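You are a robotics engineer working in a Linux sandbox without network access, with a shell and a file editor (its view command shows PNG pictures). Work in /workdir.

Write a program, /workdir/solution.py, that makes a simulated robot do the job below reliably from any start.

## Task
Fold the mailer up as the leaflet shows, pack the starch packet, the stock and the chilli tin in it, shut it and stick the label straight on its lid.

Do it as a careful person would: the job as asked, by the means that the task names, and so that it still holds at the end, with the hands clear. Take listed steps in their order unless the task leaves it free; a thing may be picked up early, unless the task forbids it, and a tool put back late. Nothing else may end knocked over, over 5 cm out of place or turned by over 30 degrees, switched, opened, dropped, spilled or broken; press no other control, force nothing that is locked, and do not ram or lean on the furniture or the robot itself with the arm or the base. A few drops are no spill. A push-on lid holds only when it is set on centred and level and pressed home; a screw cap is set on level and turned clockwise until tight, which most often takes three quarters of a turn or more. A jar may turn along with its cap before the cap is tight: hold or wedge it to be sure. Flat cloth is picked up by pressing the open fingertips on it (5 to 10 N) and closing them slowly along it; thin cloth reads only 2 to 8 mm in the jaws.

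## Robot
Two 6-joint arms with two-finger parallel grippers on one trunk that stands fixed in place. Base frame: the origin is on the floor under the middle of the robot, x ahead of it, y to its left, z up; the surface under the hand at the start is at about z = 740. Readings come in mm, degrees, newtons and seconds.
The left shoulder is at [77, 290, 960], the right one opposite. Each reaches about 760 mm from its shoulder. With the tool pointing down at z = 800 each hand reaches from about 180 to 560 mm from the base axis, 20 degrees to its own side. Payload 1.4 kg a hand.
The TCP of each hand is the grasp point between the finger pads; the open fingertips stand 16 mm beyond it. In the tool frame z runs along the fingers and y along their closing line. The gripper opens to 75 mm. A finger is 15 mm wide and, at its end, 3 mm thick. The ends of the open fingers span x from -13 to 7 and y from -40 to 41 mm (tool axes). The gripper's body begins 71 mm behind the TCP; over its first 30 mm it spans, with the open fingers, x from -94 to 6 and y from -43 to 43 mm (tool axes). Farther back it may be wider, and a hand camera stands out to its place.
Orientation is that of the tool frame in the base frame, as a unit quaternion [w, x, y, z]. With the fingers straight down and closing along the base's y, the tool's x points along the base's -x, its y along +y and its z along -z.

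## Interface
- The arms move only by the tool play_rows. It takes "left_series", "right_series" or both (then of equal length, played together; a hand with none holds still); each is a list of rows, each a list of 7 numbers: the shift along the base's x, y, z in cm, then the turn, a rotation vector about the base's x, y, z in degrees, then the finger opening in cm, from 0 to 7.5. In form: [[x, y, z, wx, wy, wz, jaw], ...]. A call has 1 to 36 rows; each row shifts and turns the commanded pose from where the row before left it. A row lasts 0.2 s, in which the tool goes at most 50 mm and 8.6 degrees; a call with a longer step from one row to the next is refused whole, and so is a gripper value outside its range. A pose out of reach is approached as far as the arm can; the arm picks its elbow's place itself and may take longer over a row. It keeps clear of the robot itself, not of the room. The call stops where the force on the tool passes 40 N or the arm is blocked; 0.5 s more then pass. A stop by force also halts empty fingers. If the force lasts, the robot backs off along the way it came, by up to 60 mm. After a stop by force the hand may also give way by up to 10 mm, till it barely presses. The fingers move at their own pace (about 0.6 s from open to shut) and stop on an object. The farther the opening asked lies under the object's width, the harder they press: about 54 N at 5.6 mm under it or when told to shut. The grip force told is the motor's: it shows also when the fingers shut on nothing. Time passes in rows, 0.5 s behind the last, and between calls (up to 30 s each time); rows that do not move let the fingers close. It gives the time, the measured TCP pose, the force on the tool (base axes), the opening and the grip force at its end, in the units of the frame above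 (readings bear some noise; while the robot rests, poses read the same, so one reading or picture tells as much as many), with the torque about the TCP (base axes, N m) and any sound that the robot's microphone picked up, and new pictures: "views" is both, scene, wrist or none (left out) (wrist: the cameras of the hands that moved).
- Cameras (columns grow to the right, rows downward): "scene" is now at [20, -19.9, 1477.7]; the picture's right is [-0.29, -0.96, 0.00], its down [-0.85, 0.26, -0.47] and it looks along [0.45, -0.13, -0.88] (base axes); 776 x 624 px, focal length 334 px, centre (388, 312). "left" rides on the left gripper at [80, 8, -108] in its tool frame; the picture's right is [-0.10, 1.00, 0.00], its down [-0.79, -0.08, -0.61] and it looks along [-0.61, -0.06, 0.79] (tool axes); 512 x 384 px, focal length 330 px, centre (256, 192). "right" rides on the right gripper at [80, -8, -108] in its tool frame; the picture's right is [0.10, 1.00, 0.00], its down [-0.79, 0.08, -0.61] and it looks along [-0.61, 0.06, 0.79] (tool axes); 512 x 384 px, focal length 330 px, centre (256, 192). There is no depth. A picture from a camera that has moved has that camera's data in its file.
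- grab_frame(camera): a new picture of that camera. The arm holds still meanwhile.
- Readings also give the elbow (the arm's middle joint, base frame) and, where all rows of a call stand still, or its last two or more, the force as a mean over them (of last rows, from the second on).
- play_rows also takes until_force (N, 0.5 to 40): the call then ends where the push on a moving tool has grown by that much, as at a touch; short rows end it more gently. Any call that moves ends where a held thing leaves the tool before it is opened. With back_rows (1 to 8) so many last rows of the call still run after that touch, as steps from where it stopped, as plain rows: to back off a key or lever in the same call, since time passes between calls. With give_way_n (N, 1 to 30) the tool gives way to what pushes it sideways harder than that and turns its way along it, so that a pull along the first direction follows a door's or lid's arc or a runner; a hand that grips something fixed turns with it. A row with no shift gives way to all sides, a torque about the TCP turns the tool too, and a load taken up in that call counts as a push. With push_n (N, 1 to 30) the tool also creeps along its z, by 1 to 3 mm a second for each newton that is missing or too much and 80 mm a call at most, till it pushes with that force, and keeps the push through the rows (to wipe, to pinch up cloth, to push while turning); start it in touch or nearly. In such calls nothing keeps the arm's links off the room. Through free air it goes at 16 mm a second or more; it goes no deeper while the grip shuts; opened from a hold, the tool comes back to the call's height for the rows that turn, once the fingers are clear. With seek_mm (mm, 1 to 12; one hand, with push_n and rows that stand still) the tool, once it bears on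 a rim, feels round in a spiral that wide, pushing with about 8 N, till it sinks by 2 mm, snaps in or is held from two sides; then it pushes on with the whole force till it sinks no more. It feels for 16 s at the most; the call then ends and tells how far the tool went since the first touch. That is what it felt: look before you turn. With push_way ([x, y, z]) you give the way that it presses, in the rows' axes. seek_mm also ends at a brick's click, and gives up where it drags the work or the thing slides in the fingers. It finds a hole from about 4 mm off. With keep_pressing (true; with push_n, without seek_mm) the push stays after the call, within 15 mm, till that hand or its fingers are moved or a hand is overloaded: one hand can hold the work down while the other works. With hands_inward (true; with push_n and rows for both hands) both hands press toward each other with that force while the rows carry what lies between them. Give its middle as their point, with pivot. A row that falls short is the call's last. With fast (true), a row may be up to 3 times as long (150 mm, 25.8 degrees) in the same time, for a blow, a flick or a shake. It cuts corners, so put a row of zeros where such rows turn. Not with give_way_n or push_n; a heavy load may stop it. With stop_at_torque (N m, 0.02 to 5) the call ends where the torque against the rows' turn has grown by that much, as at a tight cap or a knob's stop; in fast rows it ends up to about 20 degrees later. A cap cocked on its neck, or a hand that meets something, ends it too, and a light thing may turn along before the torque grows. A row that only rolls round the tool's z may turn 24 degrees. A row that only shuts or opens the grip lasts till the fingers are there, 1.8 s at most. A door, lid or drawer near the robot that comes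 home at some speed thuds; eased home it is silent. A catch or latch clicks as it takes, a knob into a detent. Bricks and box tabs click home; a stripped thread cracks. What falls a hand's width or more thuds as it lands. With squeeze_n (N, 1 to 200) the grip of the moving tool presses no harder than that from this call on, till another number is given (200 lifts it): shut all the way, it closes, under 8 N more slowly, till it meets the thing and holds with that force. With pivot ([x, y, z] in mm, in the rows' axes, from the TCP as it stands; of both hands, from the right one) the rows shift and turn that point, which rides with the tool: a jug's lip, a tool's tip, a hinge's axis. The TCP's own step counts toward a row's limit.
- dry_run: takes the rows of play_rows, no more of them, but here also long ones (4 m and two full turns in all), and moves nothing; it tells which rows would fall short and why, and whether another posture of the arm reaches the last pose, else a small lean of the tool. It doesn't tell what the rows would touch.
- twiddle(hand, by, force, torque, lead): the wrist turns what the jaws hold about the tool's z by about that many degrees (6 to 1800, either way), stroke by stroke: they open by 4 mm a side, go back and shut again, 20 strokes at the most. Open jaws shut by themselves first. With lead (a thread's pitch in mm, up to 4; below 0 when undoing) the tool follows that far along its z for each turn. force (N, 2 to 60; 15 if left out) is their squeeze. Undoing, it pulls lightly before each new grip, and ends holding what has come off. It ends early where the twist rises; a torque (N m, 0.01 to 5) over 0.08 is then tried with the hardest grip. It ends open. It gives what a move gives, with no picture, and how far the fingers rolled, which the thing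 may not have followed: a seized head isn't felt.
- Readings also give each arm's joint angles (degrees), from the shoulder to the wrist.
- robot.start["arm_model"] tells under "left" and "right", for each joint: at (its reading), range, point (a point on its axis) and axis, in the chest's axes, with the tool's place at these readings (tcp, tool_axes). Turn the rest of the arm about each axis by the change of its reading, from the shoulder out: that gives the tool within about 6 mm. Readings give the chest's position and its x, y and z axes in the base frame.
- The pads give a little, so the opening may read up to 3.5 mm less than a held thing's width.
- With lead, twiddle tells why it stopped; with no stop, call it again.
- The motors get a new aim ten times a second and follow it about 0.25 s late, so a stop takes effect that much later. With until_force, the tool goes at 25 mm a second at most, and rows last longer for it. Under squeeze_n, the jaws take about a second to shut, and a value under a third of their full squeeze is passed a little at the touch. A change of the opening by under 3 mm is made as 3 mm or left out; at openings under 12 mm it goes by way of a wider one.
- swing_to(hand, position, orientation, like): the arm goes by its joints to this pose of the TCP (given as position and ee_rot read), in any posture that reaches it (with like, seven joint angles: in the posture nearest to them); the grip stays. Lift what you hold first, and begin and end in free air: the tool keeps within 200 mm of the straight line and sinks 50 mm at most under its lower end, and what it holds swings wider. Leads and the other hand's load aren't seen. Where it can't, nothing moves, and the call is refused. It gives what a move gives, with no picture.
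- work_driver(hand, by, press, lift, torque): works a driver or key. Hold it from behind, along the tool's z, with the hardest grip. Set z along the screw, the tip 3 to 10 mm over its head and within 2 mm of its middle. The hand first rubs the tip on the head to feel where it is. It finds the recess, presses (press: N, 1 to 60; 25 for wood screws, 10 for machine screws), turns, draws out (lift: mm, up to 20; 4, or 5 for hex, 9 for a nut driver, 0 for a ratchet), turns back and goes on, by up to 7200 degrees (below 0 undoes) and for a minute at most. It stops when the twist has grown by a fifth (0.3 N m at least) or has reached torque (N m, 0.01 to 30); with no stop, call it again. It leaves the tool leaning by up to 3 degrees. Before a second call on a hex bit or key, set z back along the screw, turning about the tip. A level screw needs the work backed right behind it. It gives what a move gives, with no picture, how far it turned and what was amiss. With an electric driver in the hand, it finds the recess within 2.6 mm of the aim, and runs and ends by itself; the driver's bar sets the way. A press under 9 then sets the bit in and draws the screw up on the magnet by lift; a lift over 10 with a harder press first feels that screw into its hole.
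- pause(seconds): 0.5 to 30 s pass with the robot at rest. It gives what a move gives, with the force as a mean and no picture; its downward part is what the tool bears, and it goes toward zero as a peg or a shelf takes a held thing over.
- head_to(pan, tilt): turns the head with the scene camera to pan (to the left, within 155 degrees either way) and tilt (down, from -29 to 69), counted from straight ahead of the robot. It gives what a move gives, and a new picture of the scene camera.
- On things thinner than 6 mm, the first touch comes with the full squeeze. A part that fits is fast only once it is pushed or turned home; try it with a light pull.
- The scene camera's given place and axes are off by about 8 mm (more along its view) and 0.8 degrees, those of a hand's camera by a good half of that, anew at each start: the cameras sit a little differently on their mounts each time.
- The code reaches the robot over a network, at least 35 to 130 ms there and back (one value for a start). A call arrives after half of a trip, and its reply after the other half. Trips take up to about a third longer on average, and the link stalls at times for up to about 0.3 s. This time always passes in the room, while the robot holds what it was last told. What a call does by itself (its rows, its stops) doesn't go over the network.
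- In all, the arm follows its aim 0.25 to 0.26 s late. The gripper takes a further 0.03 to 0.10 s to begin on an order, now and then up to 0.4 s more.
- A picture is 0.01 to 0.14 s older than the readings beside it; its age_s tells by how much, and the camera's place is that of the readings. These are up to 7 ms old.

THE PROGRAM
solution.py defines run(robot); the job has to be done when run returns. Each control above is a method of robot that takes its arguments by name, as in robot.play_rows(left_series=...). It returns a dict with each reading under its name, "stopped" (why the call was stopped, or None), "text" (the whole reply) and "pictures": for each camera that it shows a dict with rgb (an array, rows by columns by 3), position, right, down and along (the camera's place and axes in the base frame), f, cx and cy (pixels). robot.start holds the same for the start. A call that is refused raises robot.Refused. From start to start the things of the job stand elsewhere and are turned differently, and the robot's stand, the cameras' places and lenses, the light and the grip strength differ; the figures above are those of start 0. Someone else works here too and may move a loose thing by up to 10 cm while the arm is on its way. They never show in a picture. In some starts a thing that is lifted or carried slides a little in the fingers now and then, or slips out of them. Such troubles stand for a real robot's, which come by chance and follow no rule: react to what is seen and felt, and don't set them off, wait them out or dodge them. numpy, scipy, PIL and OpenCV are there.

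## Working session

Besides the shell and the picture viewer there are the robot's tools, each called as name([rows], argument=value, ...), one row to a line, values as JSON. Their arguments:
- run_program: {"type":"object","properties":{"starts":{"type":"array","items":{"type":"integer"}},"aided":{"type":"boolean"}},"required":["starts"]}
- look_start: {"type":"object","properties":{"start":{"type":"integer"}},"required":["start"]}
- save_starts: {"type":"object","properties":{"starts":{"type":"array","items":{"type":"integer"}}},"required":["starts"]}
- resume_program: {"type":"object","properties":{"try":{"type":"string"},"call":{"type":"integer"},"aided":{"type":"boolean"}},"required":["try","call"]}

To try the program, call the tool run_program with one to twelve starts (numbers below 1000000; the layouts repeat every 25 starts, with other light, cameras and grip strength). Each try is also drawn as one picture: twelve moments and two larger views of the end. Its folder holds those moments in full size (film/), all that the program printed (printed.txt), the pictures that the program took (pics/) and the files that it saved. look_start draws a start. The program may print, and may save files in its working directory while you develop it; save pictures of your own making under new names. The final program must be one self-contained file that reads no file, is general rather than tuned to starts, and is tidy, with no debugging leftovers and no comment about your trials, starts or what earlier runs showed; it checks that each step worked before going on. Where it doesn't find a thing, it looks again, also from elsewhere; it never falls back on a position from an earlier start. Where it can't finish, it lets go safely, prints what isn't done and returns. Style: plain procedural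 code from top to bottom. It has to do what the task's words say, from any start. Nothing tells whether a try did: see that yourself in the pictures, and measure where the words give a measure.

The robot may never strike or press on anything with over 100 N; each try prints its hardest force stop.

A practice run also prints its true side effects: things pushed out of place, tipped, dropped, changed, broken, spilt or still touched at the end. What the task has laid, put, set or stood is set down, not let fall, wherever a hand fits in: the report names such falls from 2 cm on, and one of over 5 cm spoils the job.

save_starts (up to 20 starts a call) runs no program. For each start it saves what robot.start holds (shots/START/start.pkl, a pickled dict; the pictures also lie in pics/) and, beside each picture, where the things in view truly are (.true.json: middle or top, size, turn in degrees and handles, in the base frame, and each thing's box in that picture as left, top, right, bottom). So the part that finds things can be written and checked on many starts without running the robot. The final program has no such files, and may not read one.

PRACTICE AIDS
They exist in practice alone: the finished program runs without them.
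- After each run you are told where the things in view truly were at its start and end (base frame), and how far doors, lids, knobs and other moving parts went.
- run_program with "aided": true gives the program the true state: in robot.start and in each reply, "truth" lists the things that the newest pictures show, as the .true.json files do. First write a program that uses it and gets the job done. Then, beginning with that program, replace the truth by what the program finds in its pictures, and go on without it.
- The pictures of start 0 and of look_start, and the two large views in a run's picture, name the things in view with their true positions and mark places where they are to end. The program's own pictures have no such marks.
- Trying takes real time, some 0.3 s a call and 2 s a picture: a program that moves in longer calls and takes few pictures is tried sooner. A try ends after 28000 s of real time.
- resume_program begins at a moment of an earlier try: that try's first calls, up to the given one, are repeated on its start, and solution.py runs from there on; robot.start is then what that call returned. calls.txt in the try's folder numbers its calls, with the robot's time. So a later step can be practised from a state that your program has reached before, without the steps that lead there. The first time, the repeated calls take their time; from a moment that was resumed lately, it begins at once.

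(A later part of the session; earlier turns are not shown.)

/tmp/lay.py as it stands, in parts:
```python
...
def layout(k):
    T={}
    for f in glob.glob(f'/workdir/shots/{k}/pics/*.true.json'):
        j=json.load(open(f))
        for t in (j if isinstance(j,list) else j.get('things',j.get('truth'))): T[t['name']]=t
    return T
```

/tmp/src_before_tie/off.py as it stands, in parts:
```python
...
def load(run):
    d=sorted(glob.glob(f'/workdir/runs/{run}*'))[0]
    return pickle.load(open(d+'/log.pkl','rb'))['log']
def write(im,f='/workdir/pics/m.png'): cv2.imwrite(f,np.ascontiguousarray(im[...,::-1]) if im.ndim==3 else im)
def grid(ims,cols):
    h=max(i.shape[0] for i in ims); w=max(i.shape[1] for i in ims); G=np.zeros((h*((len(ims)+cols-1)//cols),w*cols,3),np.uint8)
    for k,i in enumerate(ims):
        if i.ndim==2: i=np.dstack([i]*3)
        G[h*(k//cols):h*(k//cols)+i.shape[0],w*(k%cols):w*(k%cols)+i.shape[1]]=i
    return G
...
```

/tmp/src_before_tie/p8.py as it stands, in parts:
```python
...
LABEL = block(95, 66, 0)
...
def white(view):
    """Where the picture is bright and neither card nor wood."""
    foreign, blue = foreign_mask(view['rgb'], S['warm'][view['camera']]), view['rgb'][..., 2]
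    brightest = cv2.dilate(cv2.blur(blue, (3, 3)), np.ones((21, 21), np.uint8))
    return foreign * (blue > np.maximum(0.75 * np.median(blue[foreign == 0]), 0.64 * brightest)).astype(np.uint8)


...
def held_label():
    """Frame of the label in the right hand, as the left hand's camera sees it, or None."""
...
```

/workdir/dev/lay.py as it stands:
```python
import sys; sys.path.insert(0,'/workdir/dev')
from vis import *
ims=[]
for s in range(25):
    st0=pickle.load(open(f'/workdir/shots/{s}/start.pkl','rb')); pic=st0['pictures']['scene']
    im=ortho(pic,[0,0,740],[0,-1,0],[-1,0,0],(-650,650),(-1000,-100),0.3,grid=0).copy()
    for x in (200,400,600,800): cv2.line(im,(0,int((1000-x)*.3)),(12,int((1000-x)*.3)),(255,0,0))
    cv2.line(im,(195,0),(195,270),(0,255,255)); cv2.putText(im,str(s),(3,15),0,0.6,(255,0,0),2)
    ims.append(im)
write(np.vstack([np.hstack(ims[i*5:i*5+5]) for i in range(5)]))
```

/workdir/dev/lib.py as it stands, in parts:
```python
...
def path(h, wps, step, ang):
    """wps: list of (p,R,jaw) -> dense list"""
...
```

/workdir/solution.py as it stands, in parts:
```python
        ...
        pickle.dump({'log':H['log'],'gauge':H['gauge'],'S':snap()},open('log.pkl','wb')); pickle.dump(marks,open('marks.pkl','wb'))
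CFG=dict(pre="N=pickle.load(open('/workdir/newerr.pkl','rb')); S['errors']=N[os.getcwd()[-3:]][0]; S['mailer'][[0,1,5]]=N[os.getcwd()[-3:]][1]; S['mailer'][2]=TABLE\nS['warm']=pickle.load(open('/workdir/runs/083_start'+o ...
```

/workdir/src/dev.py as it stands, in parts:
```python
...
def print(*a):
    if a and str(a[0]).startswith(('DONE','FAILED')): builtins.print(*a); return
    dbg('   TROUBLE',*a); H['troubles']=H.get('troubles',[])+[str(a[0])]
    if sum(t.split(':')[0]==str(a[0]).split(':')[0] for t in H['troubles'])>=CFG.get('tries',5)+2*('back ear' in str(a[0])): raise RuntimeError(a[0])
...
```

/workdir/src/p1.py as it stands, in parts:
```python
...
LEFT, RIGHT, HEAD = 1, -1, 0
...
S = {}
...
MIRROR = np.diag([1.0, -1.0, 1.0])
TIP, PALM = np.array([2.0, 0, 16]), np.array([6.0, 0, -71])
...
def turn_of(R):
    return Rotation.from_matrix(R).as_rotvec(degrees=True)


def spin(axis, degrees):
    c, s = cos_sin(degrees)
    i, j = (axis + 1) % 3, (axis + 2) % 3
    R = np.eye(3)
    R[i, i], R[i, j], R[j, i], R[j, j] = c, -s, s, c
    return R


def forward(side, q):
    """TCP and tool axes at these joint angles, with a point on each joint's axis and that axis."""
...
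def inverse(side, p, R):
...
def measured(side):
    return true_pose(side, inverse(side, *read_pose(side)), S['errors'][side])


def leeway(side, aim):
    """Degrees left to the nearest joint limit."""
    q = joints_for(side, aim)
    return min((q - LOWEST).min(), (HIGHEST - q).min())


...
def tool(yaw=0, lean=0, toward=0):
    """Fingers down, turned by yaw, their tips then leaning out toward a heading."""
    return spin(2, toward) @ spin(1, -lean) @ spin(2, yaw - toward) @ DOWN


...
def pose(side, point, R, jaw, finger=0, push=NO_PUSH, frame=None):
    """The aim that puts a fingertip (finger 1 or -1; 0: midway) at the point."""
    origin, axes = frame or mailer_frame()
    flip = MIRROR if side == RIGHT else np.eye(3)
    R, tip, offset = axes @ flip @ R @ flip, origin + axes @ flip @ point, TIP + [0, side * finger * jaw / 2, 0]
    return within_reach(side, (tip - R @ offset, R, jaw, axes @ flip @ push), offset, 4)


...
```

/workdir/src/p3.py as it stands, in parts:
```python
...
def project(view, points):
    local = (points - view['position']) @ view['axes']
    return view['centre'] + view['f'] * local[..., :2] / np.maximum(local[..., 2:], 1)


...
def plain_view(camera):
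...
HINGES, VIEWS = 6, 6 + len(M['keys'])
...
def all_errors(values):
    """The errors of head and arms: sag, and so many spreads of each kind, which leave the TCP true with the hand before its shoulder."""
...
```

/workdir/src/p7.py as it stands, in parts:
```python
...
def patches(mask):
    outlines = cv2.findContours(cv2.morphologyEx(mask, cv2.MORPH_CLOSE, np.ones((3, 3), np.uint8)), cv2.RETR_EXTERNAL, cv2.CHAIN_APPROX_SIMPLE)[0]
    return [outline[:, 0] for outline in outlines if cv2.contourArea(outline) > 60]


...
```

```bash
cd /workdir && cat /tmp/h1.py; echo -----; cat /tmp/t4.py; echo -----; cat /tmp/t3.py; echo ----; cat /tmp/lay.py; echo ----; cat src/off.py; echo ----; cat /tmp/lab.py
```

```text
import sys; sys.path.insert(0,'/workdir/src')
from off import *
G=pickle.load(open('/tmp/gset.pkl','rb')); ims=[]
for o in G:
    if not re.match(r'stick_label:\d+$',o['where']) or 'left' not in o['r']['pictures']: continue
    S.update(reply=o['r'],errors=o['errors'],warm=o['warm'],label=np.array([[0, 1, 0], [0, 0, 1], [1, 0, 0]]))
    view,(p,R)=plain_view(LEFT),measured(RIGHT); im=view['rgb'].copy()
    axes = R @ S['label'] @ spin(1, 4); ex=p + R @ TIP + 36 * axes[:, 0], axes
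    for c in patches(white(view)): cv2.polylines(im,[c],True,(255,255,0),1)
    def draw(f,col): cv2.polylines(im,[cv2.convexHull(project(view,f[0]+LABEL@f[1].T).astype(np.int32))],True,col,1)
    draw(ex,(0,0,255)); f=held_label()
    if f: draw(f,(255,0,0)); print(o['run'],o['n'],axes.T@(f[0]-ex[0]),turn_of(axes.T@f[1]))
    cv2.putText(im,f"{o['run']} {o['n']}",(2,375),0,.6,(255,0,255),2); ims.append(cv2.resize(im,None,fx=.7,fy=.7,interpolation=cv2.INTER_AREA))
write(grid(ims,4))
-----
import sys; sys.path.insert(0,'/workdir/src'); sys.path.insert(0,'/tmp')
from off import *
from lay import *
L=load('083_start114')
for e in L:
    if e['n'] in (321,322):
        S['reply']=e['r']; q=inverse(RIGHT,*read_pose(RIGHT)); print(q,forward(RIGHT,q)[2][2:5].round(),forward(RIGHT,q)[0])
        q=inverse(RIGHT,*e['aim'][RIGHT][:2]); print('aim',q,forward(RIGHT,q)[2][2:5].round())
S.update(errors=np.zeros((3,12)),mailer=np.zeros(VIEWS))
for k in range(25):
    T=layout(k); c=np.array(T['label']['centre']); h=T['label']['yaw']+90
    def aim(along,up,lean,dy=0):
        R=spin(2,h+dy)@tool(-90,lean); return c+spin(2,h)@[along,0,up]-R@TIP,R
    s=f'{k:2d} {c[:2].astype(int)} {h:+3.0f} '
    for way in ((55,0),(45,0),(50,-8),(45,-8),(42,-14),(45,8)):
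        a=aim(-66,-10,*way); q=inverse(RIGHT,*a); P=forward(RIGHT,q)[2]; s+=f" | {leeway(RIGHT,aim(-45,0,*way)):3.0f} {P[3,1]:4.0f} {P[4,1]:4.0f}"
    print(s)
print('lay')
for yaw in (5,10,15,20,25,30,35,40):
    s=f'{yaw}'
    for x in (375,390,410):
        S['mailer'][[0,1,5]]=x,-15,yaw; lab=np.array([[0, 1, 0], [0, 0, 1], [1, 0, 0]]); s+=' |'
        for slope in (30,35,40,45):
            s+=f" {leeway(RIGHT,pose(RIGHT,[-50,15,84],MIRROR @ spin(1, slope) @ lab.T @ MIRROR,0)):3.0f}"
    print(s,inverse(RIGHT,*pose(RIGHT,[-50,15,84],MIRROR @ spin(1, 30) @ lab.T @ MIRROR,0)[:2]))
-----
import sys; sys.path.insert(0,'/workdir/src'); sys.path.insert(0,'/tmp')
from off import *
from lay import *
S.update(errors=np.zeros((3,12)),mailer=np.zeros(VIEWS))
for k in range(25):
    T=layout(k); s=f'{k:2d} '
    for n in ('starch packet','stock'):
        c=np.array(T[n]['centre']); h=T[n]['yaw']+180
        s+=f" | {n[:3]} {c[:2].astype(int)} {h-90:+3.0f}"
        for d in (0,-180):
            for lean in (26,15):
                R=spin(2,h+d)@tool(0,lean); a=([*c[:2],TABLE+8]-R@TIP,R,72,NO_PUSH)
                b=within_reach(LEFT,a,TIP,4); b2=within_reach(LEFT,backed(a,85),TIP,4)
                s+=f" {np.linalg.norm(turn_of(b[1]@R.T)):2.0f},{np.linalg.norm(turn_of(b2[1]@R.T)):2.0f}/{leeway(LEFT,b):3.0f}"
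            s+=' :'
    print(s)
----
import json,glob
def layout(k):
    T={}
    for f in glob.glob(f'/workdir/shots/{k}/pics/*.true.json'):
        j=json.load(open(f))
        for t in (j if isinstance(j,list) else j.get('things',j.get('truth'))): T[t['name']]=t
    return T
----
"""offline helpers: exec the parts into this module"""
import os; os.environ['OMP_NUM_THREADS']='1'
import sys,glob,pickle,time
for f in sorted(glob.glob('/workdir/src/p[0-9]*.py')): exec(compile(open(f).read(),f,'exec'))
cv2.setNumThreads(1)
np.set_printoptions(precision=1,suppress=True,linewidth=200)
def load(run):
    d=sorted(glob.glob(f'/workdir/runs/{run}*'))[0]
    return pickle.load(open(d+'/log.pkl','rb'))['log']
def write(im,f='/workdir/pics/m.png'): cv2.imwrite(f,np.ascontiguousarray(im[...,::-1]) if im.ndim==3 else im)
def grid(ims,cols):
    h=max(i.shape[0] for i in ims); w=max(i.shape[1] for i in ims); G=np.zeros((h*((len(ims)+cols-1)//cols),w*cols,3),np.uint8)
    for k,i in enumerate(ims):
        if i.ndim==2: i=np.dstack([i]*3)
        G[h*(k//cols):h*(k//cols)+i.shape[0],w*(k%cols):w*(k%cols)+i.shape[1]]=i
    return G
def overlay(views,x,scale=2,text=''):
    ims=[]
    for v,e in zip(views,model_edges(views,x)):
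        k=scale if v['camera'] else scale*1.2
        im=cv2.resize(v['rgb'],None,fx=k,fy=k,interpolation=cv2.INTER_CUBIC); im=(255*(im/255.)**.7).astype(np.uint8)
        sc=lookup(v['fine'],e['bins'],e['pixels'])
        for p,n,s in zip(e['pixels'],e['normals'],sc):
            c=(0,255,0) if s>.05 else (90,90,255) if s==0 else (255,0,0); d=np.array([-n[1],n[0]])*1.2; q=(p+.5)*k-.5
            cv2.line(im,tuple(((q-d)*16).astype(int)),tuple(((q+d)*16).astype(int)),c,1,cv2.LINE_AA,4)
        if not v['camera'] and len(e['pixels']):
            c=np.clip(((e['pixels'].min(0)+e['pixels'].max(0))/2*k-[128*scale,96*scale]).astype(int),0,None); im=im[c[1]:c[1]+int(192*scale),c[0]:c[0]+int(256*scale)]
        else: im=im[::-1,::-1]
        im=np.ascontiguousarray(im); cv2.putText(im,text+NAME[v['camera']][0],(2,12),0,.45,(255,255,0),1); ims.append(im)
    return ims
----
import sys; sys.path.insert(0,'/workdir/src')
from off import *
import off
for run in sys.argv[1:]:
    d=sorted(glob.glob(f'/workdir/runs/{run}*'))[0]; P=pickle.load(open(d+'/log.pkl','rb')); L=P['log']; S.update(P['S']); g=P['gauge']
    def to_gauge(p):
        t,e=g; d=spin(2,e[2]-t[2])@[p[0]-t[0],p[1]-t[1],0]; return np.array([e[0]+d[0],e[1]+d[1],p[2]])
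    for e in L:
        if 'label' in e['where'] or 'seek' in e['where']:
            tr=[t for t in e['r'].get('truth',[]) if t['name']=='label']
            if not tr or e['n']<L[-1]['n']-45: continue
            S['reply']=e['r']; p,R=measured(RIGHT); c=to_gauge(tr[0]['centre'])
            s=f"{e['n']} {e['where']} tip-true {p+R@TIP-c} "
            for v in fresh_views():
                if v['camera']!=RIGHT: continue
                middle,extent=(400,-400,TABLE+75),(440,520)
                sheet = flattened(v, 255 * white(v), (middle, np.eye(3)), *extent) > 127
                sheet = cv2.morphologyEx(sheet.astype(np.uint8), cv2.MORPH_CLOSE, np.ones((5, 5), np.uint8))
                sheet = cv2.morphologyEx(cv2.fillPoly(sheet, patches(sheet), 1), cv2.MORPH_OPEN, cv2.getStructuringElement(cv2.MORPH_ELLIPSE, (15, 15)))
                for cells in patches(sheet):
                    points = middle + np.c_[cells[:, ::-1] - np.subtract(extent, 1) / 2, np.zeros(len(cells))]
                    centre, heading, length, width = footprint(v, project(v, points), middle[2])
                    if length<130: s+=f" [{centre-c} {heading:.1f} {length:.1f}x{width:.1f}] cam {v['position']-c}"
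                f=find_label()
                if f: s+=f" found {f[0]-c}"
                write(np.hstack([v['rgb'],np.dstack([white(v)*255]*3)]),f"/tmp/lab_{run}_{e['n']}.png")
            print(s)
```

```bash
cd /workdir && cat > /tmp/h1.py <<'EOF'
import sys; sys.path.insert(0,'/workdir/src')
from off import *
G=pickle.load(open('/tmp/gset.pkl','rb')); NE=pickle.load(open('/workdir/newerr.pkl','rb')); ims=[]
print(list(NE.keys()))
for o in G:
    if not re.match(r'stick_label:\d+$',o['where']) or 'left' not in o['r']['pictures']: continue
    st=int(o['run'].split('start')[1]); key=[k for k in NE if str(k).endswith(str(st))]
    if not key: print('no',o['run']); continue
    S.update(reply=o['r'],errors=NE[key[0]][0],warm=o['warm'],label=np.array([[0, 1, 0], [0, 0, 1], [1, 0, 0]]))
    view,(p,R)=plain_view(LEFT),measured(RIGHT); im=view['rgb'].copy()
    axes = R @ S['label'] @ spin(1, 4); ex=p + R @ TIP + 36 * axes[:, 0], axes
    for c in patches(white(view)): cv2.polylines(im,[c],True,(255,255,0),1)
    def draw(f,col): cv2.polylines(im,[cv2.convexHull(project(view,f[0]+LABEL@f[1].T).astype(np.int32))],True,col,1)
    draw(ex,(0,0,255)); f=held_label()
    tr=[t for t in o['r'].get('truth',[]) if t['name']=='label']
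    if f: draw(f,(255,0,0)); print(o['run'],o['n'],axes.T@(f[0]-ex[0]),turn_of(axes.T@f[1]), 'fit',f[0], np.degrees(np.arctan2(f[1][1,0],f[1][0,0])).round(1),'nom',ex[0],np.degrees(np.arctan2(axes[1,0],axes[0,0])).round(1),[(t['centre'],t['yaw']) for t in tr])
    cv2.putText(im,f"{o['run']} {o['n']}",(2,375),0,.6,(255,0,255),2); ims.append(cv2.resize(im,None,fx=.7,fy=.7,interpolation=cv2.INTER_AREA))
write(grid(ims,4))
EOF
python3 /tmp/h1.py
```

```text
['100', '101', '102', '103', '104', '105', '108', '109', '111', '112', '113', '114', '116', '119', '120', '121', '123', '124']
082_start111 300 [  96.7 -145.4  186. ] [-10.4  16.6 -47.3] fit [637.8 -96.5 971.8] -43.3 nom [417.7 -13.3 873.4] 17.0 []
083_start100 307 [-5.2  0.5 -5.8] [ -1.4  12.1 -10.7] fit [389.8 -30.3 876.8] 1.5 nom [397.1 -28.6 878.7] 16.9 []
083_start100 314 [-0.5 14.6 -6.9] [-1.1 14.2  2.6] fit [386.  -16.  870.6] 21.2 nom [394.4 -28.7 875.9] 17.4 []
083_start102 293 [-121.7   17.7  -19.7] [  1.5  67.8 -82. ] fit [294.5 -52.7 927.3] -106.9 nom [404.8 -27.6 875.1] 21.8 []
083_start102 301 [-0.2 -6.5 -6.7] [ -1.   13.8 -14. ] fit [404.5 -33.2 869.9] 2.7 nom [405.6 -25.7 875.3] 23.2 []
083_start102 308 [-1.4 -9.6 -5.8] [ -0.8   9.8 -14.5] fit [403.2 -35.3 869.6] 3.4 nom [403.5 -24.7 873.7] 23.2 []
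083_start112 342 [ -2.4 -25.7 -18.3] [ -1.7   7.4 -12.5] fit [410.  -49.1 859.2] 22.9 nom [408.8 -21.9 875.4] 39.3 []
```

View /workdir/pics/m.png

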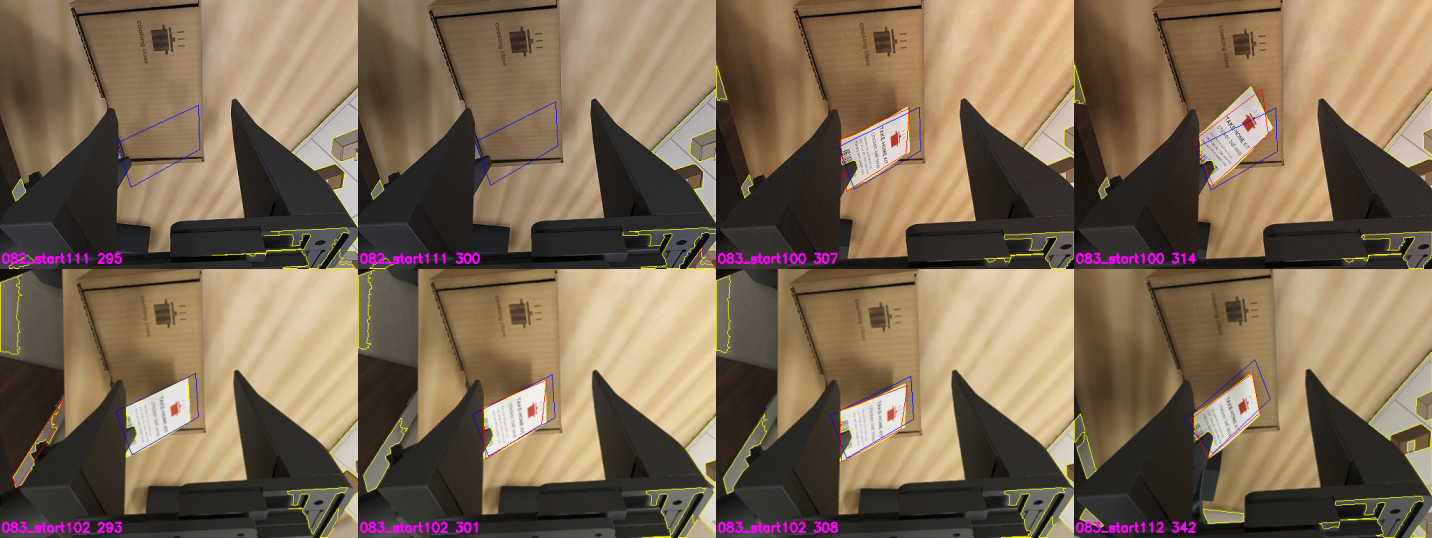

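```bash
cd /workdir && cat > /tmp/t4.py <<'EOF'
import sys; sys.path.insert(0,'/workdir/src'); sys.path.insert(0,'/tmp')
from off import *
from lay import *
S.update(errors=all_errors(np.zeros(45)),mailer=np.zeros(VIEWS))
for k in range(25):
    T=layout(k); c=np.array(T['label']['centre']); h=T['label']['yaw']+90
    def aim(along,up,lean,dy=0):
        R=spin(2,h+dy)@tool(-90,lean); return c+spin(2,h)@[along,0,up]-R@TIP,R
    s=f'{k:2d} {c[:2].astype(int)} {h:+3.0f} '
    for way in ((55,0),(50,0),(45,0),(50,-8),(45,-8),(42,-14),(45,8),(42,14)):
        a=aim(-66,-10,*way); q=inverse(RIGHT,*a); P=forward(RIGHT,q)[2]; s+=f" | {min(leeway(RIGHT,aim(-45,0,*way)),leeway(RIGHT,aim(-80,14,*way))):3.0f} {min(P[3,1],P[4,1]):4.0f}"
    print(s)
print('lay')
for yaw in (5,10,15,20,25,30,35,40,45):
    s=f'{yaw}'
    for x,y in ((375,-15),(400,-15),(420,-15),(400,-60),(400,30)):
        S['mailer'][[0,1,5]]=x,y,yaw; lab=np.array([[0, 1, 0], [0, 0, 1], [1, 0, 0]]); s+=' |'
        for slope in (30,35,40,45):
            s+=f" {leeway(RIGHT,pose(RIGHT,[-50,15,84],MIRROR @ spin(1, slope) @ lab.T @ MIRROR,0)):3.0f}"
    print(s,inverse(RIGHT,*pose(RIGHT,[-50,15,84],MIRROR @ spin(1, 30) @ lab.T @ MIRROR,0)[:2]))
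EOF
python3 /tmp/t4.py; cat src/p5.py
```

```text
 0 [ 290 -497]  +2  |  31 -550 |  31 -550 |  32 -550 |  24 -530 |  26 -531 |  22 -519 |  39 -567 |  44 -581
 1 [ 372 -374] +15  |  16 -474 |  18 -472 |  21 -469 |  12 -454 |  15 -452 |  12 -439 |  27 -484 |  32 -490
 2 [ 483 -454] +15  |  38 -554 |  43 -552 |  47 -549 |  40 -534 |  44 -532 |  41 -519 |  44 -564 |  46 -570
 3 [ 405 -308]  +4  |  -6 -369 |  -2 -368 |   3 -367 |  -5 -349 |  -0 -349 |   1 -337 |   7 -384 |  13 -394
 4 [ 427 -525] +16  |  32 -628 |  37 -626 |  42 -623 |  40 -608 |  45 -607 |  50 -593 |  41 -638 |  40 -644
 5 [ 375 -459] -18  |  -2 -436 |   2 -439 |   6 -442 |  -2 -419 |   3 -423 |   3 -413 |  11 -461 |  17 -476
 6 [ 415 -334]  +7  |   2 -406 |   6 -405 |  10 -403 |   1 -385 |   6 -386 |   6 -373 |  15 -420 |  21 -429
 7 [ 415 -372] +14  |  18 -469 |  20 -466 |  23 -464 |  14 -448 |  17 -447 |  16 -434 |  29 -479 |  36 -486
 8 [ 303 -432] +24  |  31 -579 |  36 -569 |  38 -560 |  32 -544 |  32 -538 |  28 -525 |  38 -580 |  35 -585
 9 [ 417 -340] +12  |   9 -430 |  12 -428 |  16 -425 |   6 -409 |  10 -409 |  10 -395 |  21 -441 |  27 -448
10 [ 410 -459] +18  |  32 -569 |  37 -566 |  43 -563 |  37 -549 |  40 -547 |  36 -534 |  41 -577 |  44 -583
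11 [ 364 -520]  +1  |  33 -570 |  36 -569 |  38 -569 |  29 -550 |  32 -551 |  29 -538 |  42 -587 |  44 -597
12 [ 334 -302]  +3  | -15 -359 | -10 -359 |  -6 -358 | -14 -339 |  -9 -340 |  -7 -327 |  -2 -375 |   3 -385
13 [ 488 -295] -13  |   6 -294 |   9 -295 |  14 -297 |   8 -280 |   7 -282 |  -1 -272 |  14 -315 |  19 -328
14 [ 460 -298] +36  |  35 -462 |  39 -456 |  41 -450 |  32 -443 |  35 -438 |  32 -425 |  43 -459 |  45 -460
15 [ 435 -371]  -5  |   1 -398 |   5 -399 |   9 -400 |   2 -379 |   6 -381 |   8 -369 |  13 -418 |  20 -430
16 [ 351 -449] -26  | -12 -396 |  -7 -400 |  -2 -405 | -10 -380 |  -5 -386 |  -2 -377 |   1 -424 |   7 -440
17 [ 376 -357] +17  |  15 -464 |  17 -461 |  19 -458 |  11 -443 |  13 -442 |  11 -429 |  26 -472 |  31 -478
18 [ 349 -400]  +2  |   6 -453 |   9 -453 |  11 -453 |   3 -433 |   6 -434 |   4 -422 |  17 -470 |  23 -480
19 [ 409 -362] -11  |  -8 -366 |  -4 -368 |   1 -370 |  -6 -347 |  -1 -351 |   2 -339 |   4 -388 |  10 -402
20 [ 332 -421] +14  |  24 -518 |  25 -515 |  27 -513 |  18 -497 |  20 -496 |  17 -483 |  33 -528 |  39 -535
21 [ 344 -311] +17  |   2 -418 |   4 -415 |   7 -412 |  -2 -397 |   2 -396 |   1 -383 |  13 -426 |  19 -432
22 [ 342 -419]  +4  |  12 -480 |  15 -479 |  17 -478 |   8 -460 |  11 -460 |   9 -448 |  23 -495 |  29 -505
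23 [ 359 -351] +13  |   7 -444 |  10 -442 |  13 -440 |   4 -424 |   7 -423 |   5 -410 |  19 -455 |  24 -462
24 [ 352 -352] +30  |  27 -499 |  28 -495 |  29 -489 |  20 -480 |  22 -476 |  19 -463 |  35 -501 |  40 -505
lay
5 |  -9 -11 -13 -13 |  -4  -6  -8  -9 |  -1  -3  -5  -6 |   1  -0  -2  -3 |  -9 -12 -13 -14 [ 61.2  25.2 144.5 -33.6 136.  126.7]
10 |  -1  -3  -4  -5 |   3   1  -0  -1 |   6   4   2   1 |   8   7   6   5 |  -1  -4  -5  -7 [ 58.1  24.8 148.3 -42.3 130.1 119.1]
15 |   6   4   3   2 |  10   8   7   6 |  12  10   9   8 |   6   9  13  12 |   5   3   2   1 [ 54.5  24.7 151.2 -49.1 123.4 112.4]
20 |   9  11  10  10 |  12  14  13  13 |  16  16  15  15 |   6   9  12  17 |  11  10   8   7 [ 50.6  24.9 153.1 -54.2 116.2 106.5]
25 |   8  11  14  16 |  12  15  19  19 |  16  19  21  21 |   6   9  13  17 |  17  15  14  14 [ 46.5  25.2 154.2 -57.6 108.5 101.1]
30 |   8  11  14  19 |  12  15  19  24 |  16  19  23  27 |   7  10  14  18 |  19  21  20  20 [ 42.3  25.6 154.5 -59.5 100.6  96.2]
35 |   9  12  15  20 |  14  17  20  25 |  18  21  24  29 |   9  12  16  20 |  20  23  26  26 [ 38.2  26.  153.9 -59.8  92.7  91.6]
40 |  10  13  17  22 |  16  19  22  27 |  20  23  27  31 |  12  15  19  23 |  21  24  28  31 [ 34.3  26.5 152.5 -58.8  85.   87.1]
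45 |  13  16  20  24 |  18  21  25  29 |  23  26  29  34 |  16  18  22  26 |  23  26  30  34 [ 30.7  27.  150.4 -56.6  77.6  82.7]


# ---------------------------------------------------------------- grips

def unit(vector):
    return np.divide(vector, np.linalg.norm(vector) + 1e-9)


def hold(side, force):
    """Presses the mailer to the table where this hand has it."""
    S['holds'] = {side: pressing(S['aim'][side], force)}
    move({side: [S['holds'][side]]}, 5)


def hold_on():
    """Presses again after a stop, which eases both hands."""
    for side, held in S['holds'].items():
        move({side: [held]}, 6, rest=2)


def hold_down(side, u, v, R, jaw, force=20):
    """Holds the card to the table with both fingertips."""
    move({side: rise(side) + [pose(side, [u, v, 130], R, jaw), pose(side, [u, v, 25], R, jaw)]}, free=True)
    move({side: [pose(side, [u, v, 3], R, jaw)]}, 5)
    hold(side, force)


def hold_by_side_panel(side):
    hold_down(side, -25, 182, tool(0, 5), 46)


def keep_up(side, limit=18):
    require(np.linalg.norm(tip_error(side)) < limit, 'a hand is held back')


def holds_card(side):
    return 0.8 < opening(side) < 12


def pinch(side, aim, far=70):
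    move({side: [backed(aim, far, 36), backed(aim, 45, 36)]}, free=True)
    move({side: [backed(aim, 0, 36)] + [backed(aim, 0, 0)] * 4}, 12, squeeze_n=200)
    require(holds_card(side), 'the fingers missed the card')


def let_go(side, jaw=36, far=80):
    aim = S['aim'][side]
    S['holds'].pop(side, None)
    move({side: [backed(aim, 0)] * 2 + [backed(aim, 0, jaw)] * 3 + [backed(aim, far, jaw)]}, 20)


def withdraw(side):
    """Opens a hand and draws it back and up from wherever it has got to."""
    S['holds'].pop(side, None)
    aim = S['aim'][side] = *measured(side), opening(side), NO_PUSH
    jaw = 0 if side == RIGHT and S['label'] is not None else max(36, opening(side))
    if aim[0][2] < TABLE + 170 or jaw > aim[2]:
        with suppress(Trouble):
            move({side: [backed(aim, 0, jaw)] * 3 + [backed(aim, 60, jaw)]}, 15)
    with suppress(Trouble):
        move({side: rise(side, 170)}, 20)


def release(side):
    """Takes a hand off the mailer, if it is still low."""
    if S['aim'][side][0][2] < TABLE + 100:
        let_go(side, max(36, opening(side)))
        move({side: rise(side, 170)})


def place_of(x):
    return x[[0, 1, 5]]


def frame_at(place):
    return np.array([*place[:2], TABLE]), spin(2, place[2])


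def carry(hands, goal):
    """Takes the mailer, held by these hands, to a place (x, y, yaw) on the table."""
    (origin, axes), start = mailer_frame(), place_of(S['mailer'])

    def aim_at(side, share, height):
        p, R = S['aim'][side][:2]
        there, turned = frame_at(start + share * (goal - start))
        return there + turned @ axes.T @ (p - origin) + height * UP, turned @ axes.T @ R, 0, NO_PUSH

    move({side: [aim_at(side, *stage) for stage in ((0, 3), (0.33, 3), (0.67, 3), (1, 3), (1, 0))] for side in hands}, 10)
    S['mailer'][[0, 1, 5]] = goal


def flap_aim(side, hinge, out, yaw, finger, jaw, a, r, lean, inward=0, along=0):
    """A finger behind a flap at angle a, r from its level crease, pushing toward the crease and along the arc."""
    c, s = cos_sin(a)
    radial, tangent = c * np.array([*out, 0]) + s * UP, c * UP - s * np.array([*out, 0])
    R = tool(yaw, lean, np.degrees(np.arctan2(-out[1], -out[0])))
    return pose(side, np.array([*hinge, 1.5]) + r * radial, R, jaw, finger, along * tangent - inward * radial)


def fold(side, aim_at, angles, force):
    """Pushes a stiff flap through the angles, and harder where the finger lags; the holding hand bears against the push."""
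    held, extra = S['holds'][-side], 0
    for first, last in zip(angles, angles[1:]):
        for stroke in (np.linspace(first, last, 4)[1:], [last] * 3):
            aims = [aim_at(a, force(a) + extra) for a in stroke]
            pushes = [aim[3] * [1, 1, 0] for aim in aims]
            move({side: aims, -side: [(*held[:3], held[3] - unit(push) * min(np.linalg.norm(push), -held[3][2] / 5)) for push in pushes]}, 8)
            lag = -tip_error(side) @ unit(S['aim'][side][3])
            extra = np.clip(extra + 0.17 * lag, -2.5, 4)
            if lag < 9:
                break


# ---------------------------------------------------------------- front and back walls, ears

def drag(places, point):
    """One stroke of both hands, lightly pressed on the mailer, that takes it through three places."""
    spots = {side: [pose(side, point, tool(0, 15, -60), 50, 1, frame=frame_at(place - [0, 0, places[1, 2]])) for place in places] for side in HANDS}
    move({side: [raised(spots[side][0], 100), raised(spots[side][0], 20)] for side in HANDS}, free=True)
    move({side: [spots[side][0], pressing(spots[side][0], 4)] for side in HANDS}, 6)
    for stage in (1, 2):
        pulls = {side: 3.5 * unit(spots[side][stage][0] - spots[side][stage - 1][0]) for side in HANDS}
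        move({side: [(*spot[:3], pulls[side] - 4 * UP) for spot in spots[side][stage - 1:stage + 1]] for side in HANDS}, 6, rest=1)
    for _ in range(2):
        lags = {side: -tip_error(side) * [1, 1, 0] for side in HANDS}
        if max(map(np.linalg.norm, lags.values())) > 5:
            move({side: [(*spots[side][2][:3], S['aim'][side][3] + 0.15 * lags[side])] for side in HANDS}, 6, rest=2)
    S['mailer'][[0, 1, 5]] = places[2]
    ends = {side: (spots[side][2][0] + tip_error(side), *spots[side][2][1:]) for side in HANDS}
    move({side: [ends[side], raised(ends[side], 110)] for side in HANDS}, 25, free=True, views='both')
    observe(shift=15)


def drag_blank(goal):
    """A stroke toward the goal that keeps the flat blank clear of other things."""
    start = place_of(S['mailer'])
    share = min(1, 28 / (abs(goal[2] - start[2]) + 1e-6))
    middle, end = (roomy_place(*(start + part * (goal - start))[:2], [start[2] + part * (goal[2] - start[2])]) for part in (share / 2, share))
    drag(np.array([start, middle, goal if share == 1 else end]), [0, 105, 3])


def align_blank(tolerance=20):
    goal, last = roomy_place(400, 0, np.arange(-12, 13, 3)), np.inf
    for _ in range(8):
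        miss = np.linalg.norm((place_of(S['mailer']) - goal) * [1, 1, 3])
        if miss < tolerance or (miss < 70 and miss > last - 10):
            break
        last = miss
        drag_blank(goal)
    require(abs(S['mailer'][5]) < 25, 'the blank does not slide into place')


def back_ear_aim(side, wall, lean):
    c, s = cos_sin(wall)
    return pose(side, [61.5 + 40 * c - 25 * s, 110, 1.5 + 40 * s + 25 * c], tool(0, lean), 0)


def fold_back_ear(side):
    """Lifts a back ear's edge with a finger pad and folds it flat over, so that it springs back to upright."""
    ear, low = ('back ear', side), (15, 19, 11)[S['tries'] % 3]

    def aim(a, r, lean, inward=0, along=0):
        return flap_aim(side, (92, 110), (0, 1), 0, 1, 50, a, r, lean, inward, along)

    if angle(ear) > 75:
        return
    align_blank(70)
    if angle(('back ear', -side)) > 70:
        pinch(-side, back_ear_aim(-side, 0, 0))
        hold(-side, 15)
    else:
        hold_down(-side, 70, 70, tool(0, 15), 75)
    move({side: [raised(aim(0, 68, low), 110), raised(aim(0, 68, low), 22)]}, free=True)
    move({side: [aim(0, 68, low, 0, -3)] * 2}, 4)
    move({side: [aim(0, 55, low, 0, -3), aim(0, 55, low, 7, -2)]}, 4)
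    move({side: [aim(0, 55, low, 7, 1)] + [aim(a, r, lean, inward, 2) for a, r, lean, inward in
                 ((10, 55, low, 7), (20, 55, low, 7), (30, 55, 20, 6), (40, 54, 30, 5), (50, 52, 45, 3), (55, 42, 50, 1))]}, 4)
    move({side: [aim(a, 39, 50, 0, 2) for a in (70, 90, 110, 130, 150, 170)]}, 7, rest=1)
    move({side: [aim(a, 39, 50) for a in (170, 140, 110, 80, 60)] + [aim(45, 84, 40)]}, 14)
    let_go(-side, max(36, opening(-side)))
    look({ear: (88, 8)}, {ear: (25, 20)})
    require(angle(ear) > 75, 'a back ear does not fold')


def tilt_back_wall(side, by):
    move({side: [swung(S['aim'][side], [61.5, 0, 1.5], [0, -a, 0], 2) for a in np.linspace(0, by, 7)]}, 8)


def raise_back_wall():
    """Hand over hand by its ears; on the way the hands set the blank straight."""
    if angle('back') > 22:
        return
    align_blank(70)
    pinch(LEFT, back_ear_aim(LEFT, angle('back'), 0))
    tilt_back_wall(LEFT, 48 - angle('back'))
    pinch(RIGHT, back_ear_aim(RIGHT, 48, 0))
    carry(HANDS, roomy_place(388, 0, np.arange(-6, 7, 3), rear=268, nearest=385))
    let_go(LEFT)
    tilt_back_wall(RIGHT, 47)
    tilt_back_wall(RIGHT, -47)
    let_go(RIGHT)
    look({'back': (35, 12), 'lid': (-1, 3), ('back ear', LEFT): (90, 4), ('back ear', RIGHT): (90, 4)})
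    require(angle('back') > 22, 'the back wall does not stay up')


def front_wall_aim(a, along=0, r=None, jaw=60):
    r = r or np.interp(a, [70, 110], [50, 54])
    return flap_aim(LEFT, (-61.5, 82), (-1, 0), -90, -1, jaw, a, r, np.interp(a, [45, 100, 140, 170], [43, 50, 50, 35]), 0, along)


def reach_under_front_wall(a):
    def aim(u, z, lean):
        return pose(LEFT, [u, 82, z], tool(-90, lean), 60, -1)

    move({LEFT: rise(LEFT) + [aim(-145, 125, 10), aim(-141, 65, 22)]}, free=True)
    move({LEFT: [aim(-80 - 50 * cos_sin(a)[0], 50 * cos_sin(a)[1] - 3, 36), front_wall_aim(a)]}, 12)


def lift_front_wall():
    """Tips the blank back to get a finger under the front wall, presses it flat again, and holds it clear of that wall."""
    def holder(u, tilt=0, force=0):
        return pose(RIGHT, [61.5, 52, 0] + spin(1, tilt) @ [u - 61.5, 0, 3], tool(0, 5), 44, 0, -force * UP)

    pinch(RIGHT, back_ear_aim(RIGHT, angle('back'), 35))
    release(LEFT)
    tilt_back_wall(RIGHT, -22)
    reach_under_front_wall(42)
    tilt_back_wall(RIGHT, 6)
    let_go(RIGHT)
    move({RIGHT: rise(RIGHT) + [raised(holder(-20, 40), 50), holder(-20, 40)]}, free=True)
    move({RIGHT: [holder(-20, 30), holder(-20, 18, 1)]}, 6)
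    shares = np.linspace(0, 1, 11)[1:]
    move({RIGHT: [holder(-20, 18 * (1 - share), 1 + 13 * share) for share in shares], LEFT: [front_wall_aim(42, 4.5 * share) for share in shares]}, 10)
    hold(RIGHT, 20)
    fold(LEFT, front_wall_aim, [42, 52, 66], lambda a: 5.5)
    move({LEFT: [front_wall_aim(55, 3)] + [front_wall_aim(46, 1, jaw=jaw) for jaw in (60, 45, 30, 15, 0, 0, 0)], RIGHT: [holder(-20, 0, 20)]}, 16, squeeze_n=200)
    require(holds_card(LEFT), 'the finger missed the front wall')
    move({RIGHT: [holder(-20), raised(holder(-20), 20), raised(holder(23), 25)], LEFT: [S['aim'][LEFT]]}, 12, views='both')
    observe({'front': (45, 4)}, shift=10)
    move({RIGHT: [raised(holder(23), 15), holder(23)]}, 5)
    hold(RIGHT, 23)
    move({LEFT: [front_wall_aim(46, 1, jaw=jaw) for jaw in (15, 30, 45, 60)]})


def raise_front_wall():
    """Folds the front wall over until it springs back to upright."""
    def outcome(wall, width, ears):
        return {'front': (wall, width), 'back': (angle('back') - 3, 4), ('front ear', LEFT): (ears, 10), ('front ear', RIGHT): (ears, 10)}

    if angle('front') > 72:
        return
    release(RIGHT)
    if angle('front') < 33:
        lift_front_wall()
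    else:
        hold_down(RIGHT, 23, 52, tool(0, 5), 44, 23)
        release(LEFT)
        reach_under_front_wall(min(angle('front') - 8, 42))
    fold(LEFT, front_wall_aim, [46, 65, 85, 105, 125, 140], lambda a: np.interp(a, [46, 65, 140], [3, 6, 8]))
    keep_up(LEFT, 26)
    hold(RIGHT, 10)
    fold(LEFT, front_wall_aim, [140, 150, 160, 170], lambda a: 8 + (a - 140) * 0.37)
    move({LEFT: [front_wall_aim(a, (a - 90) * 0.08) for a in (150, 130, 110, 90)] + [front_wall_aim(70, 0, 58), front_wall_aim(60, 0, 105)], RIGHT: [pressing(S['aim'][RIGHT], 20)]}, 10)
    look(outcome(90, 7, -38), outcome(55, 12, -5), outcome(10, 12, 0))
    require(angle('front') > 72, 'the front wall does not stay up')


def fold_front_ear(side):
    """Sweeps a front ear into the jaws and rolls it in against the wall, so that it springs back to point at the lid."""
    ear = 'front ear', side

    def aim(wall, a, e, jaw=0, lean=8, height=42):
        """The outer finger at angle a round the ear's crease, the jaws turned to take an ear at angle e."""
        R = spin(1, wall - 90)
        return pose(side, [-61.5, 110, 1.5] + R @ spin(2, -a) @ [-1.5 * (jaw > 0), 39, height], R @ spin(2, -e) @ tool(90, lean, -90), jaw, 1)

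    if -side not in S['holds']:
        hold_by_side_panel(-side)
    wall, now = angle('front'), angle(ear)
    first = next(e for e in np.arange(now, 90, 2) if min(leeway(side, aim(wall, now - 30, e, 66, -10)), leeway(side, aim(wall, e, e))) > 3)
    above = aim(wall, now - 30, first, 66, -10)
    move({side: rise(side, 150) + [aim(wall, now - 30, max(first, 50), 66, 0, 150), raised(above, 70), raised(above, 45)]}, free=True)
    move({side: [above, aim(wall, (now - 30 + first) / 2, first, 66, -10), aim(87, first, first, 66, 0)]
          + [aim(85, first, first, jaw) for jaw in (50, 35, 20, 8, 0, 0, 0)]}, 11, squeeze_n=200)
    require(holds_card(side), 'the fingers missed a front ear')
    move({side: [aim(83, e, e) for e in np.linspace(first, 168, 12)]}, 10, rest=8)
    move({side: [aim(84, e, e) for e in (140, 120, 100, 86)]}, 12)
    let_go(side, 36, 70)
    look({ear: (85, 8), 'front': (87, 4)}, {ear: (10, 25), 'front': (87, 5)})
    require(angle(ear) > 72, 'a front ear does not stay in')


def fold_front_ears():
    for side in (RIGHT, LEFT):
        if angle(('front ear', side)) <= 72:
            fold_front_ear(side)
```

```bash
cd /workdir && cat > /tmp/t5.py <<'EOF'
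import sys; sys.path.insert(0,'/workdir/src'); sys.path.insert(0,'/tmp')
from off import *
from lay import *
seen={}
for d in sorted(glob.glob('/workdir/runs/08[0-3]_start*')+glob.glob('/workdir/runs/07[0-9]_start*'))[::-1]:
    st=int(d.split('start')[1]); k=st%25
    if k in seen or not os.path.exists(d+'/log.pkl'): continue
    P=pickle.load(open(d+'/log.pkl','rb'))
    if 'room' not in P.get('S',{}): continue
    seen[k]=P['S']['room']
pickle.dump(seen,open('/tmp/rooms.pkl','wb'))
for k in sorted(seen):
    e=-700+4*(seen[k][120:190]>0).argmax(1); T=layout(k)
    print(k,np.percentile(e,[5,20,50]),T['label']['centre'])
EOF
python3 /tmp/t5.py; cat src/p6.py
```

```text
0 [-700. -696. -660.] [290.0, -497.0, 815.0]
1 [-618.2 -552.8 -552. ] [372.0, -374.0, 815.0]
2 [-672.  -644.8 -644. ] [483.0, -454.0, 815.0]
3 [-560. -556. -556.] [405.0, -308.0, 815.0]
4 [-700. -700. -692.] [427.0, -525.0, 815.0]
5 [-676. -672. -660.] [375.0, -459.0, 815.0]
7 [-616. -616. -612.] [415.0, -372.0, 815.0]
8 [-608. -608. -602.] [303.0, -432.0, 815.0]
9 [-640.  -569.6 -536. ] [417.0, -340.0, 815.0]
11 [-700. -700. -664.] [364.0, -520.0, 815.0]
12 [-544. -544. -540.] [334.0, -302.0, 815.0]
13 [-504. -504. -504.] [488.0, -295.0, 815.0]
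14 [-504. -504. -504.] [460.0, -298.0, 815.0]
16 [-660. -656. -656.] [351.0, -449.0, 815.0]
19 [-584. -580. -576.] [409.0, -362.0, 815.0]
20 [-700. -700. -664.] [332.0, -421.0, 815.0]
21 [-678.2 -660.  -584. ] [344.0, -311.0, 815.0]
23 [-656. -572. -544.] [359.0, -351.0, 815.0]
24 [-580. -552. -548.] [352.0, -352.0, 815.0]


# ---------------------------------------------------------------- side walls

def side_panels(side):
    return [(name, side) for name in ('outer', 'top', 'inner')]


def hold_back_wall():
    """The right hand stands the back wall upright by its ear; the left one hands it over."""
    if RIGHT in S['holds'] and angle('back') > 70:
        return
    if RIGHT not in S['holds']:
        hold_by_side_panel(RIGHT)
    move({LEFT: rise(LEFT, 170)})
    pinch(LEFT, back_ear_aim(LEFT, angle('back'), 15), 65)
    release(RIGHT)
    tilt_back_wall(LEFT, 54 - angle('back'))
    pinch(RIGHT, back_ear_aim(RIGHT, 54, 6), 65)
    carry(HANDS, roomy_place(420, 0, np.arange(-6, 7, 3), rear=215))
    let_go(LEFT)
    move({LEFT: rise(LEFT, 170) + [park(LEFT)]})
    tilt_back_wall(RIGHT, 43)
    hold(RIGHT, 15)
    look({'back': (90, 4), 'lid': (-1, 2)})
    require(holds_card(RIGHT) and angle('back') > 70, 'the back wall does not come upright')


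def lid_frame(lean=None):
    """The mailer's frame, turned about the lid's crease by as much as the lid leans forward from upright."""
    (origin, axes), (c, s) = mailer_frame(), cos_sin(angle('back'))
    R = axes @ spin(1, 90 - angle('back') - angle('lid') if lean is None else -lean)
    return origin + axes @ [61.5 + 73 * c, 0, 1.5 + 73 * s] - R @ [61.5, 0, 74.5], R


def ease_lid():
    """Pushes the lid back a little, so that the inner walls pass its wings."""
    def aim(u, force=0):
        return pose(LEFT, [u, -5, 238], tool(0, 66, -20), 0, 0, [force, 0, 0], lid_frame(0))

    move({LEFT: [pose(LEFT, [-20, 150, 238], tool(0, 45), 0), aim(20)]}, free=True)
    move({LEFT: [aim(55), aim(80, 2), aim(128, 2), aim(128, 2), aim(70)]}, 10)
    move({LEFT: [aim(20), pose(LEFT, [-20, 150, 238], tool(0, 45), 0)]})
    look({'lid': (-11, 6), 'back': (90, 2)}, shift=8)


def hold_wall(side, point, R, thickness):
    """Pinches an upright wall from above."""
    def aim(z, jaw):
        return pose(side, [*point, z], R, jaw)

    move({side: rise(side, 170) + [aim(170, 44), aim(110, 44)]}, free=True)
    move({side: [aim(42, 44)] + [aim(42, 0)] * 4}, 15, squeeze_n=200)
    require(0.4 * thickness < opening(side) < thickness + 7, 'the fingers missed a wall')
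    hold(side, 12)


def hold_side_wall(side):
    hold_wall(side, [-10, 109.5], tool(0, 22), 9)


def fork(side, v, z, lean, jaw, push=NO_PUSH):
    """Open jaws leaning in from the side, the inner fingertip at (v, z)."""
    return pose(side, [20, v, z], spin(0, -lean) @ tool(0, 36), jaw, -1, push)


def side_wall_aim(side, tilt, outer, inner, lean, jaw, force, r=52, gap=2):
    """The fork behind the inner wall; inner is that wall's angle to the base, and the box is tilted on its far edge."""
    point = np.array([0, 226, 1.5]) + spin(0, outer) @ [0, 73, 0] + spin(0, min(inner, outer + 85)) @ [0, 7, 0] + spin(0, inner) @ [0, r, -gap]
    _, v, z = spin(0, tilt) @ point
    return fork(side, v - 113, z, lean, jaw, force * spin(0, inner + tilt)[:, 2])


def lift_side_panel(side):
    """The holding hand tilts the box, and the other gets under the side panel and bends it up."""
    held = S['holds'][-side]

    def tilted(tilt):
        return swung(held, [0, -side * 113, 0], [side * tilt * 1.05, 0, 0], 15 - tilt / 4)

    move({-side: [tilted(tilt) for tilt in (0, 10, 20, 30)]}, 8)
    move({side: rise(side, 170) + [fork(side, 290, 210, 40, 64), fork(side, 285, 150, 60, 64)]}, free=True)
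    stages = np.array([(30, 0, 0, 60, 64, 0, 40, 30), (30, 8, 14, 60, 64, 0.5, 36, 2), (15, 30, 46, 58, 64, 1, 33, 2), (0, 55, 73, 55, 64, 1, 30, 2)])
    move({side: [side_wall_aim(side, *stages[0])]}, 15)
    stages = np.concatenate([np.linspace(a, b, 7)[1:] for a, b in zip(stages, stages[1:])])
    move({side: [side_wall_aim(side, *stage) for stage in stages], -side: [tilted(stage[0]) for stage in stages]}, 20, rest=1)


def crease_left_side():
    """Bends the left side up beforehand, since the back wall's ear is too pliant to tilt the box by."""
    if LEFT not in S['holds']:
        hold_by_side_panel(LEFT)
    release(RIGHT)
    hold_wall(RIGHT, [-65, 70], tool(-90, 4), 2)
    release(LEFT)
    lift_side_panel(LEFT)
    move({LEFT: [side_wall_aim(LEFT, 0, *stage) for stage in ((72, 92, 55, 64, 1.5, 24), (83, 105, 55, 64, 3.5, 22))]}, 8, rest=1)
    move({LEFT: [side_wall_aim(LEFT, 0, *stage) for stage in ((62, 76, 55, 50, 0, 28), (44, 55, 55, 36, 0, 36, 14))] + [fork(LEFT, 270, 115, 50, 36), fork(LEFT, 265, 180, 30, 50)]}, 14)
    look({('outer', LEFT): (42, 8), ('top', LEFT): (5, 4), ('inner', LEFT): (5, 5)}, {('outer', LEFT): (5, 10)}, shift=10)
    require(angle(('outer', LEFT)) > 28, 'the left side does not stay up')


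def roll_side_wall(side):
    """Rolls the side panel up, over and down inside; one that has sprung back part of the way is taken from above."""
    def aims(*stages):
        return [side_wall_aim(side, 0, *stage) for stage in stages]

    outer, bend = angle(('outer', side)), angle(('top', side)) + angle(('inner', side))
    if outer > 35 and bend > 70:
        move({side: rise(side, 170) + [fork(side, 150, 170, 36, 72), fork(side, 150, 110, 36, 72)]}, free=True)
        move({side: [fork(side, 140, 96, 36, 72), fork(side, 90, 96, 36, 72), fork(side, 62, 96, 36, 72, [0, -2, 0]), fork(side, 60, 72, 15, 64, [0, -2, -2])]}, 6)
    else:
        if outer < 28:
            lift_side_panel(side)
        else:
            move({side: rise(side, 170) + [fork(side, 275, 180, 30, 40), fork(side, 275, 115, 52, 40)]}, free=True)
            move({side: aims((outer, outer + bend, 55, 40, 0, 36, 18), (outer, outer + bend, 55, 46, 0, 34), (58, max(outer + bend, 74), 55, 64, 0.5, 30))}, 12)
        move({side: aims((72, 92, 55, 64, 1.5, 24), (88, 112, 55, 64, 4, 20))}, 8)
        keep_up(side)
        move({side: aims((90, 135, 50, 64, 6, 18), (90, 160, 36, 62, 6, 18), (90, 180, 14, 60, 5.5, 24))}, 6)
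        keep_up(side)
        move({side: aims((90, 200, 0, 56, 4, 40))}, 4)
    move({side: aims((90, 220, 0, 52, 3, 52), (90, 232, 0, 50, 2, 62))}, 4)
    keep_up(side)


def latch_side_wall(side):
    """The palm flattens the wall's top, the jaws bring the tabs over their slots, and as they ease the palm presses them home."""
    def aim(jaw, down, z=13):
        return pose(side, [26, 110 - max(0, jaw - 17) * 0.45, z], tool(0, 40), jaw, 0, [down / 12, -1.5 * (jaw > 17), -down])

    S['clicks'] = 0
    for gap in (9, 9.1, 8.6, 9.2, 8.3, 9):
        try:
            move({side: [aim(50, 0, 22), aim(50, 0)]}, 5)
            move({side: [aim(50, 25)] * 3 + [aim(jaw, 24) for jaw in (44, 38, 34, 34)]}, 12, contact=PALM)
            move({side: [aim(28, 0, 20)] + [aim(0, 0, 20)] * 5 + [aim(0, 23)]}, 15, contact=PALM, squeeze_n=200)
            for squeeze in (10, 6, 3):
                if not S['clicks']:
                    move({side: [aim(0, 24)] * 3}, contact=PALM, squeeze_n=squeeze)
            if not S['clicks']:
                move({side: [aim(0, 0, 20)] + [aim(14, 0, 20)] * 3 + [aim(gap, 0, 20)] * 4 + [aim(gap, 25)] * 4}, 12, contact=PALM, squeeze_n=200)
            move({side: [aim(15, 24)] * 4 + [aim(16, 0, 16)]}, 20, contact=PALM)
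        except Trouble:
            hold_on()
        if S['clicks']:
            S['locked'].add(side)
            break
    let_go(side, 40, 70)


def fold_side_wall(side):
    outer, top, inner = side_panels(side)
    if side not in S['locked']:
        if side == LEFT:
            if angle(outer) < 28:
                crease_left_side()
            hold_back_wall()
            if angle('lid') > -5:
                ease_lid()
        elif LEFT not in S['holds']:
            hold_side_wall(LEFT)
            carry([LEFT], roomy_place(410, 65, [0], rear=90, left=125))  # leaves the right forearm room beside the table
            hold(LEFT, 12)
            look()
        roll_side_wall(side)
        latch_side_wall(side)
        move({side: rise(side, 170)})
    look({outer: (90, 3), top: (90, 3), inner: (90, 3), ('front ear', side): (90, 1), ('outer', -side): (10, 8) if side == LEFT else (90, 2)},
         {outer: (55, 20), top: (45, 20), inner: (65, 20)})
    if angle(outer) < 80:
        S['locked'].discard(side)
    require(side in S['locked'], 'a side wall does not lock')
    if LEFT in S['holds']:
        carry([LEFT], roomy_place(368, -25, [0], rear=80, left=185, right=185))
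    release(-side)
    look({'back': (88, 10), 'front': (89, 4)})
    require(angle('back') > 80, 'the back wall falls back')
```

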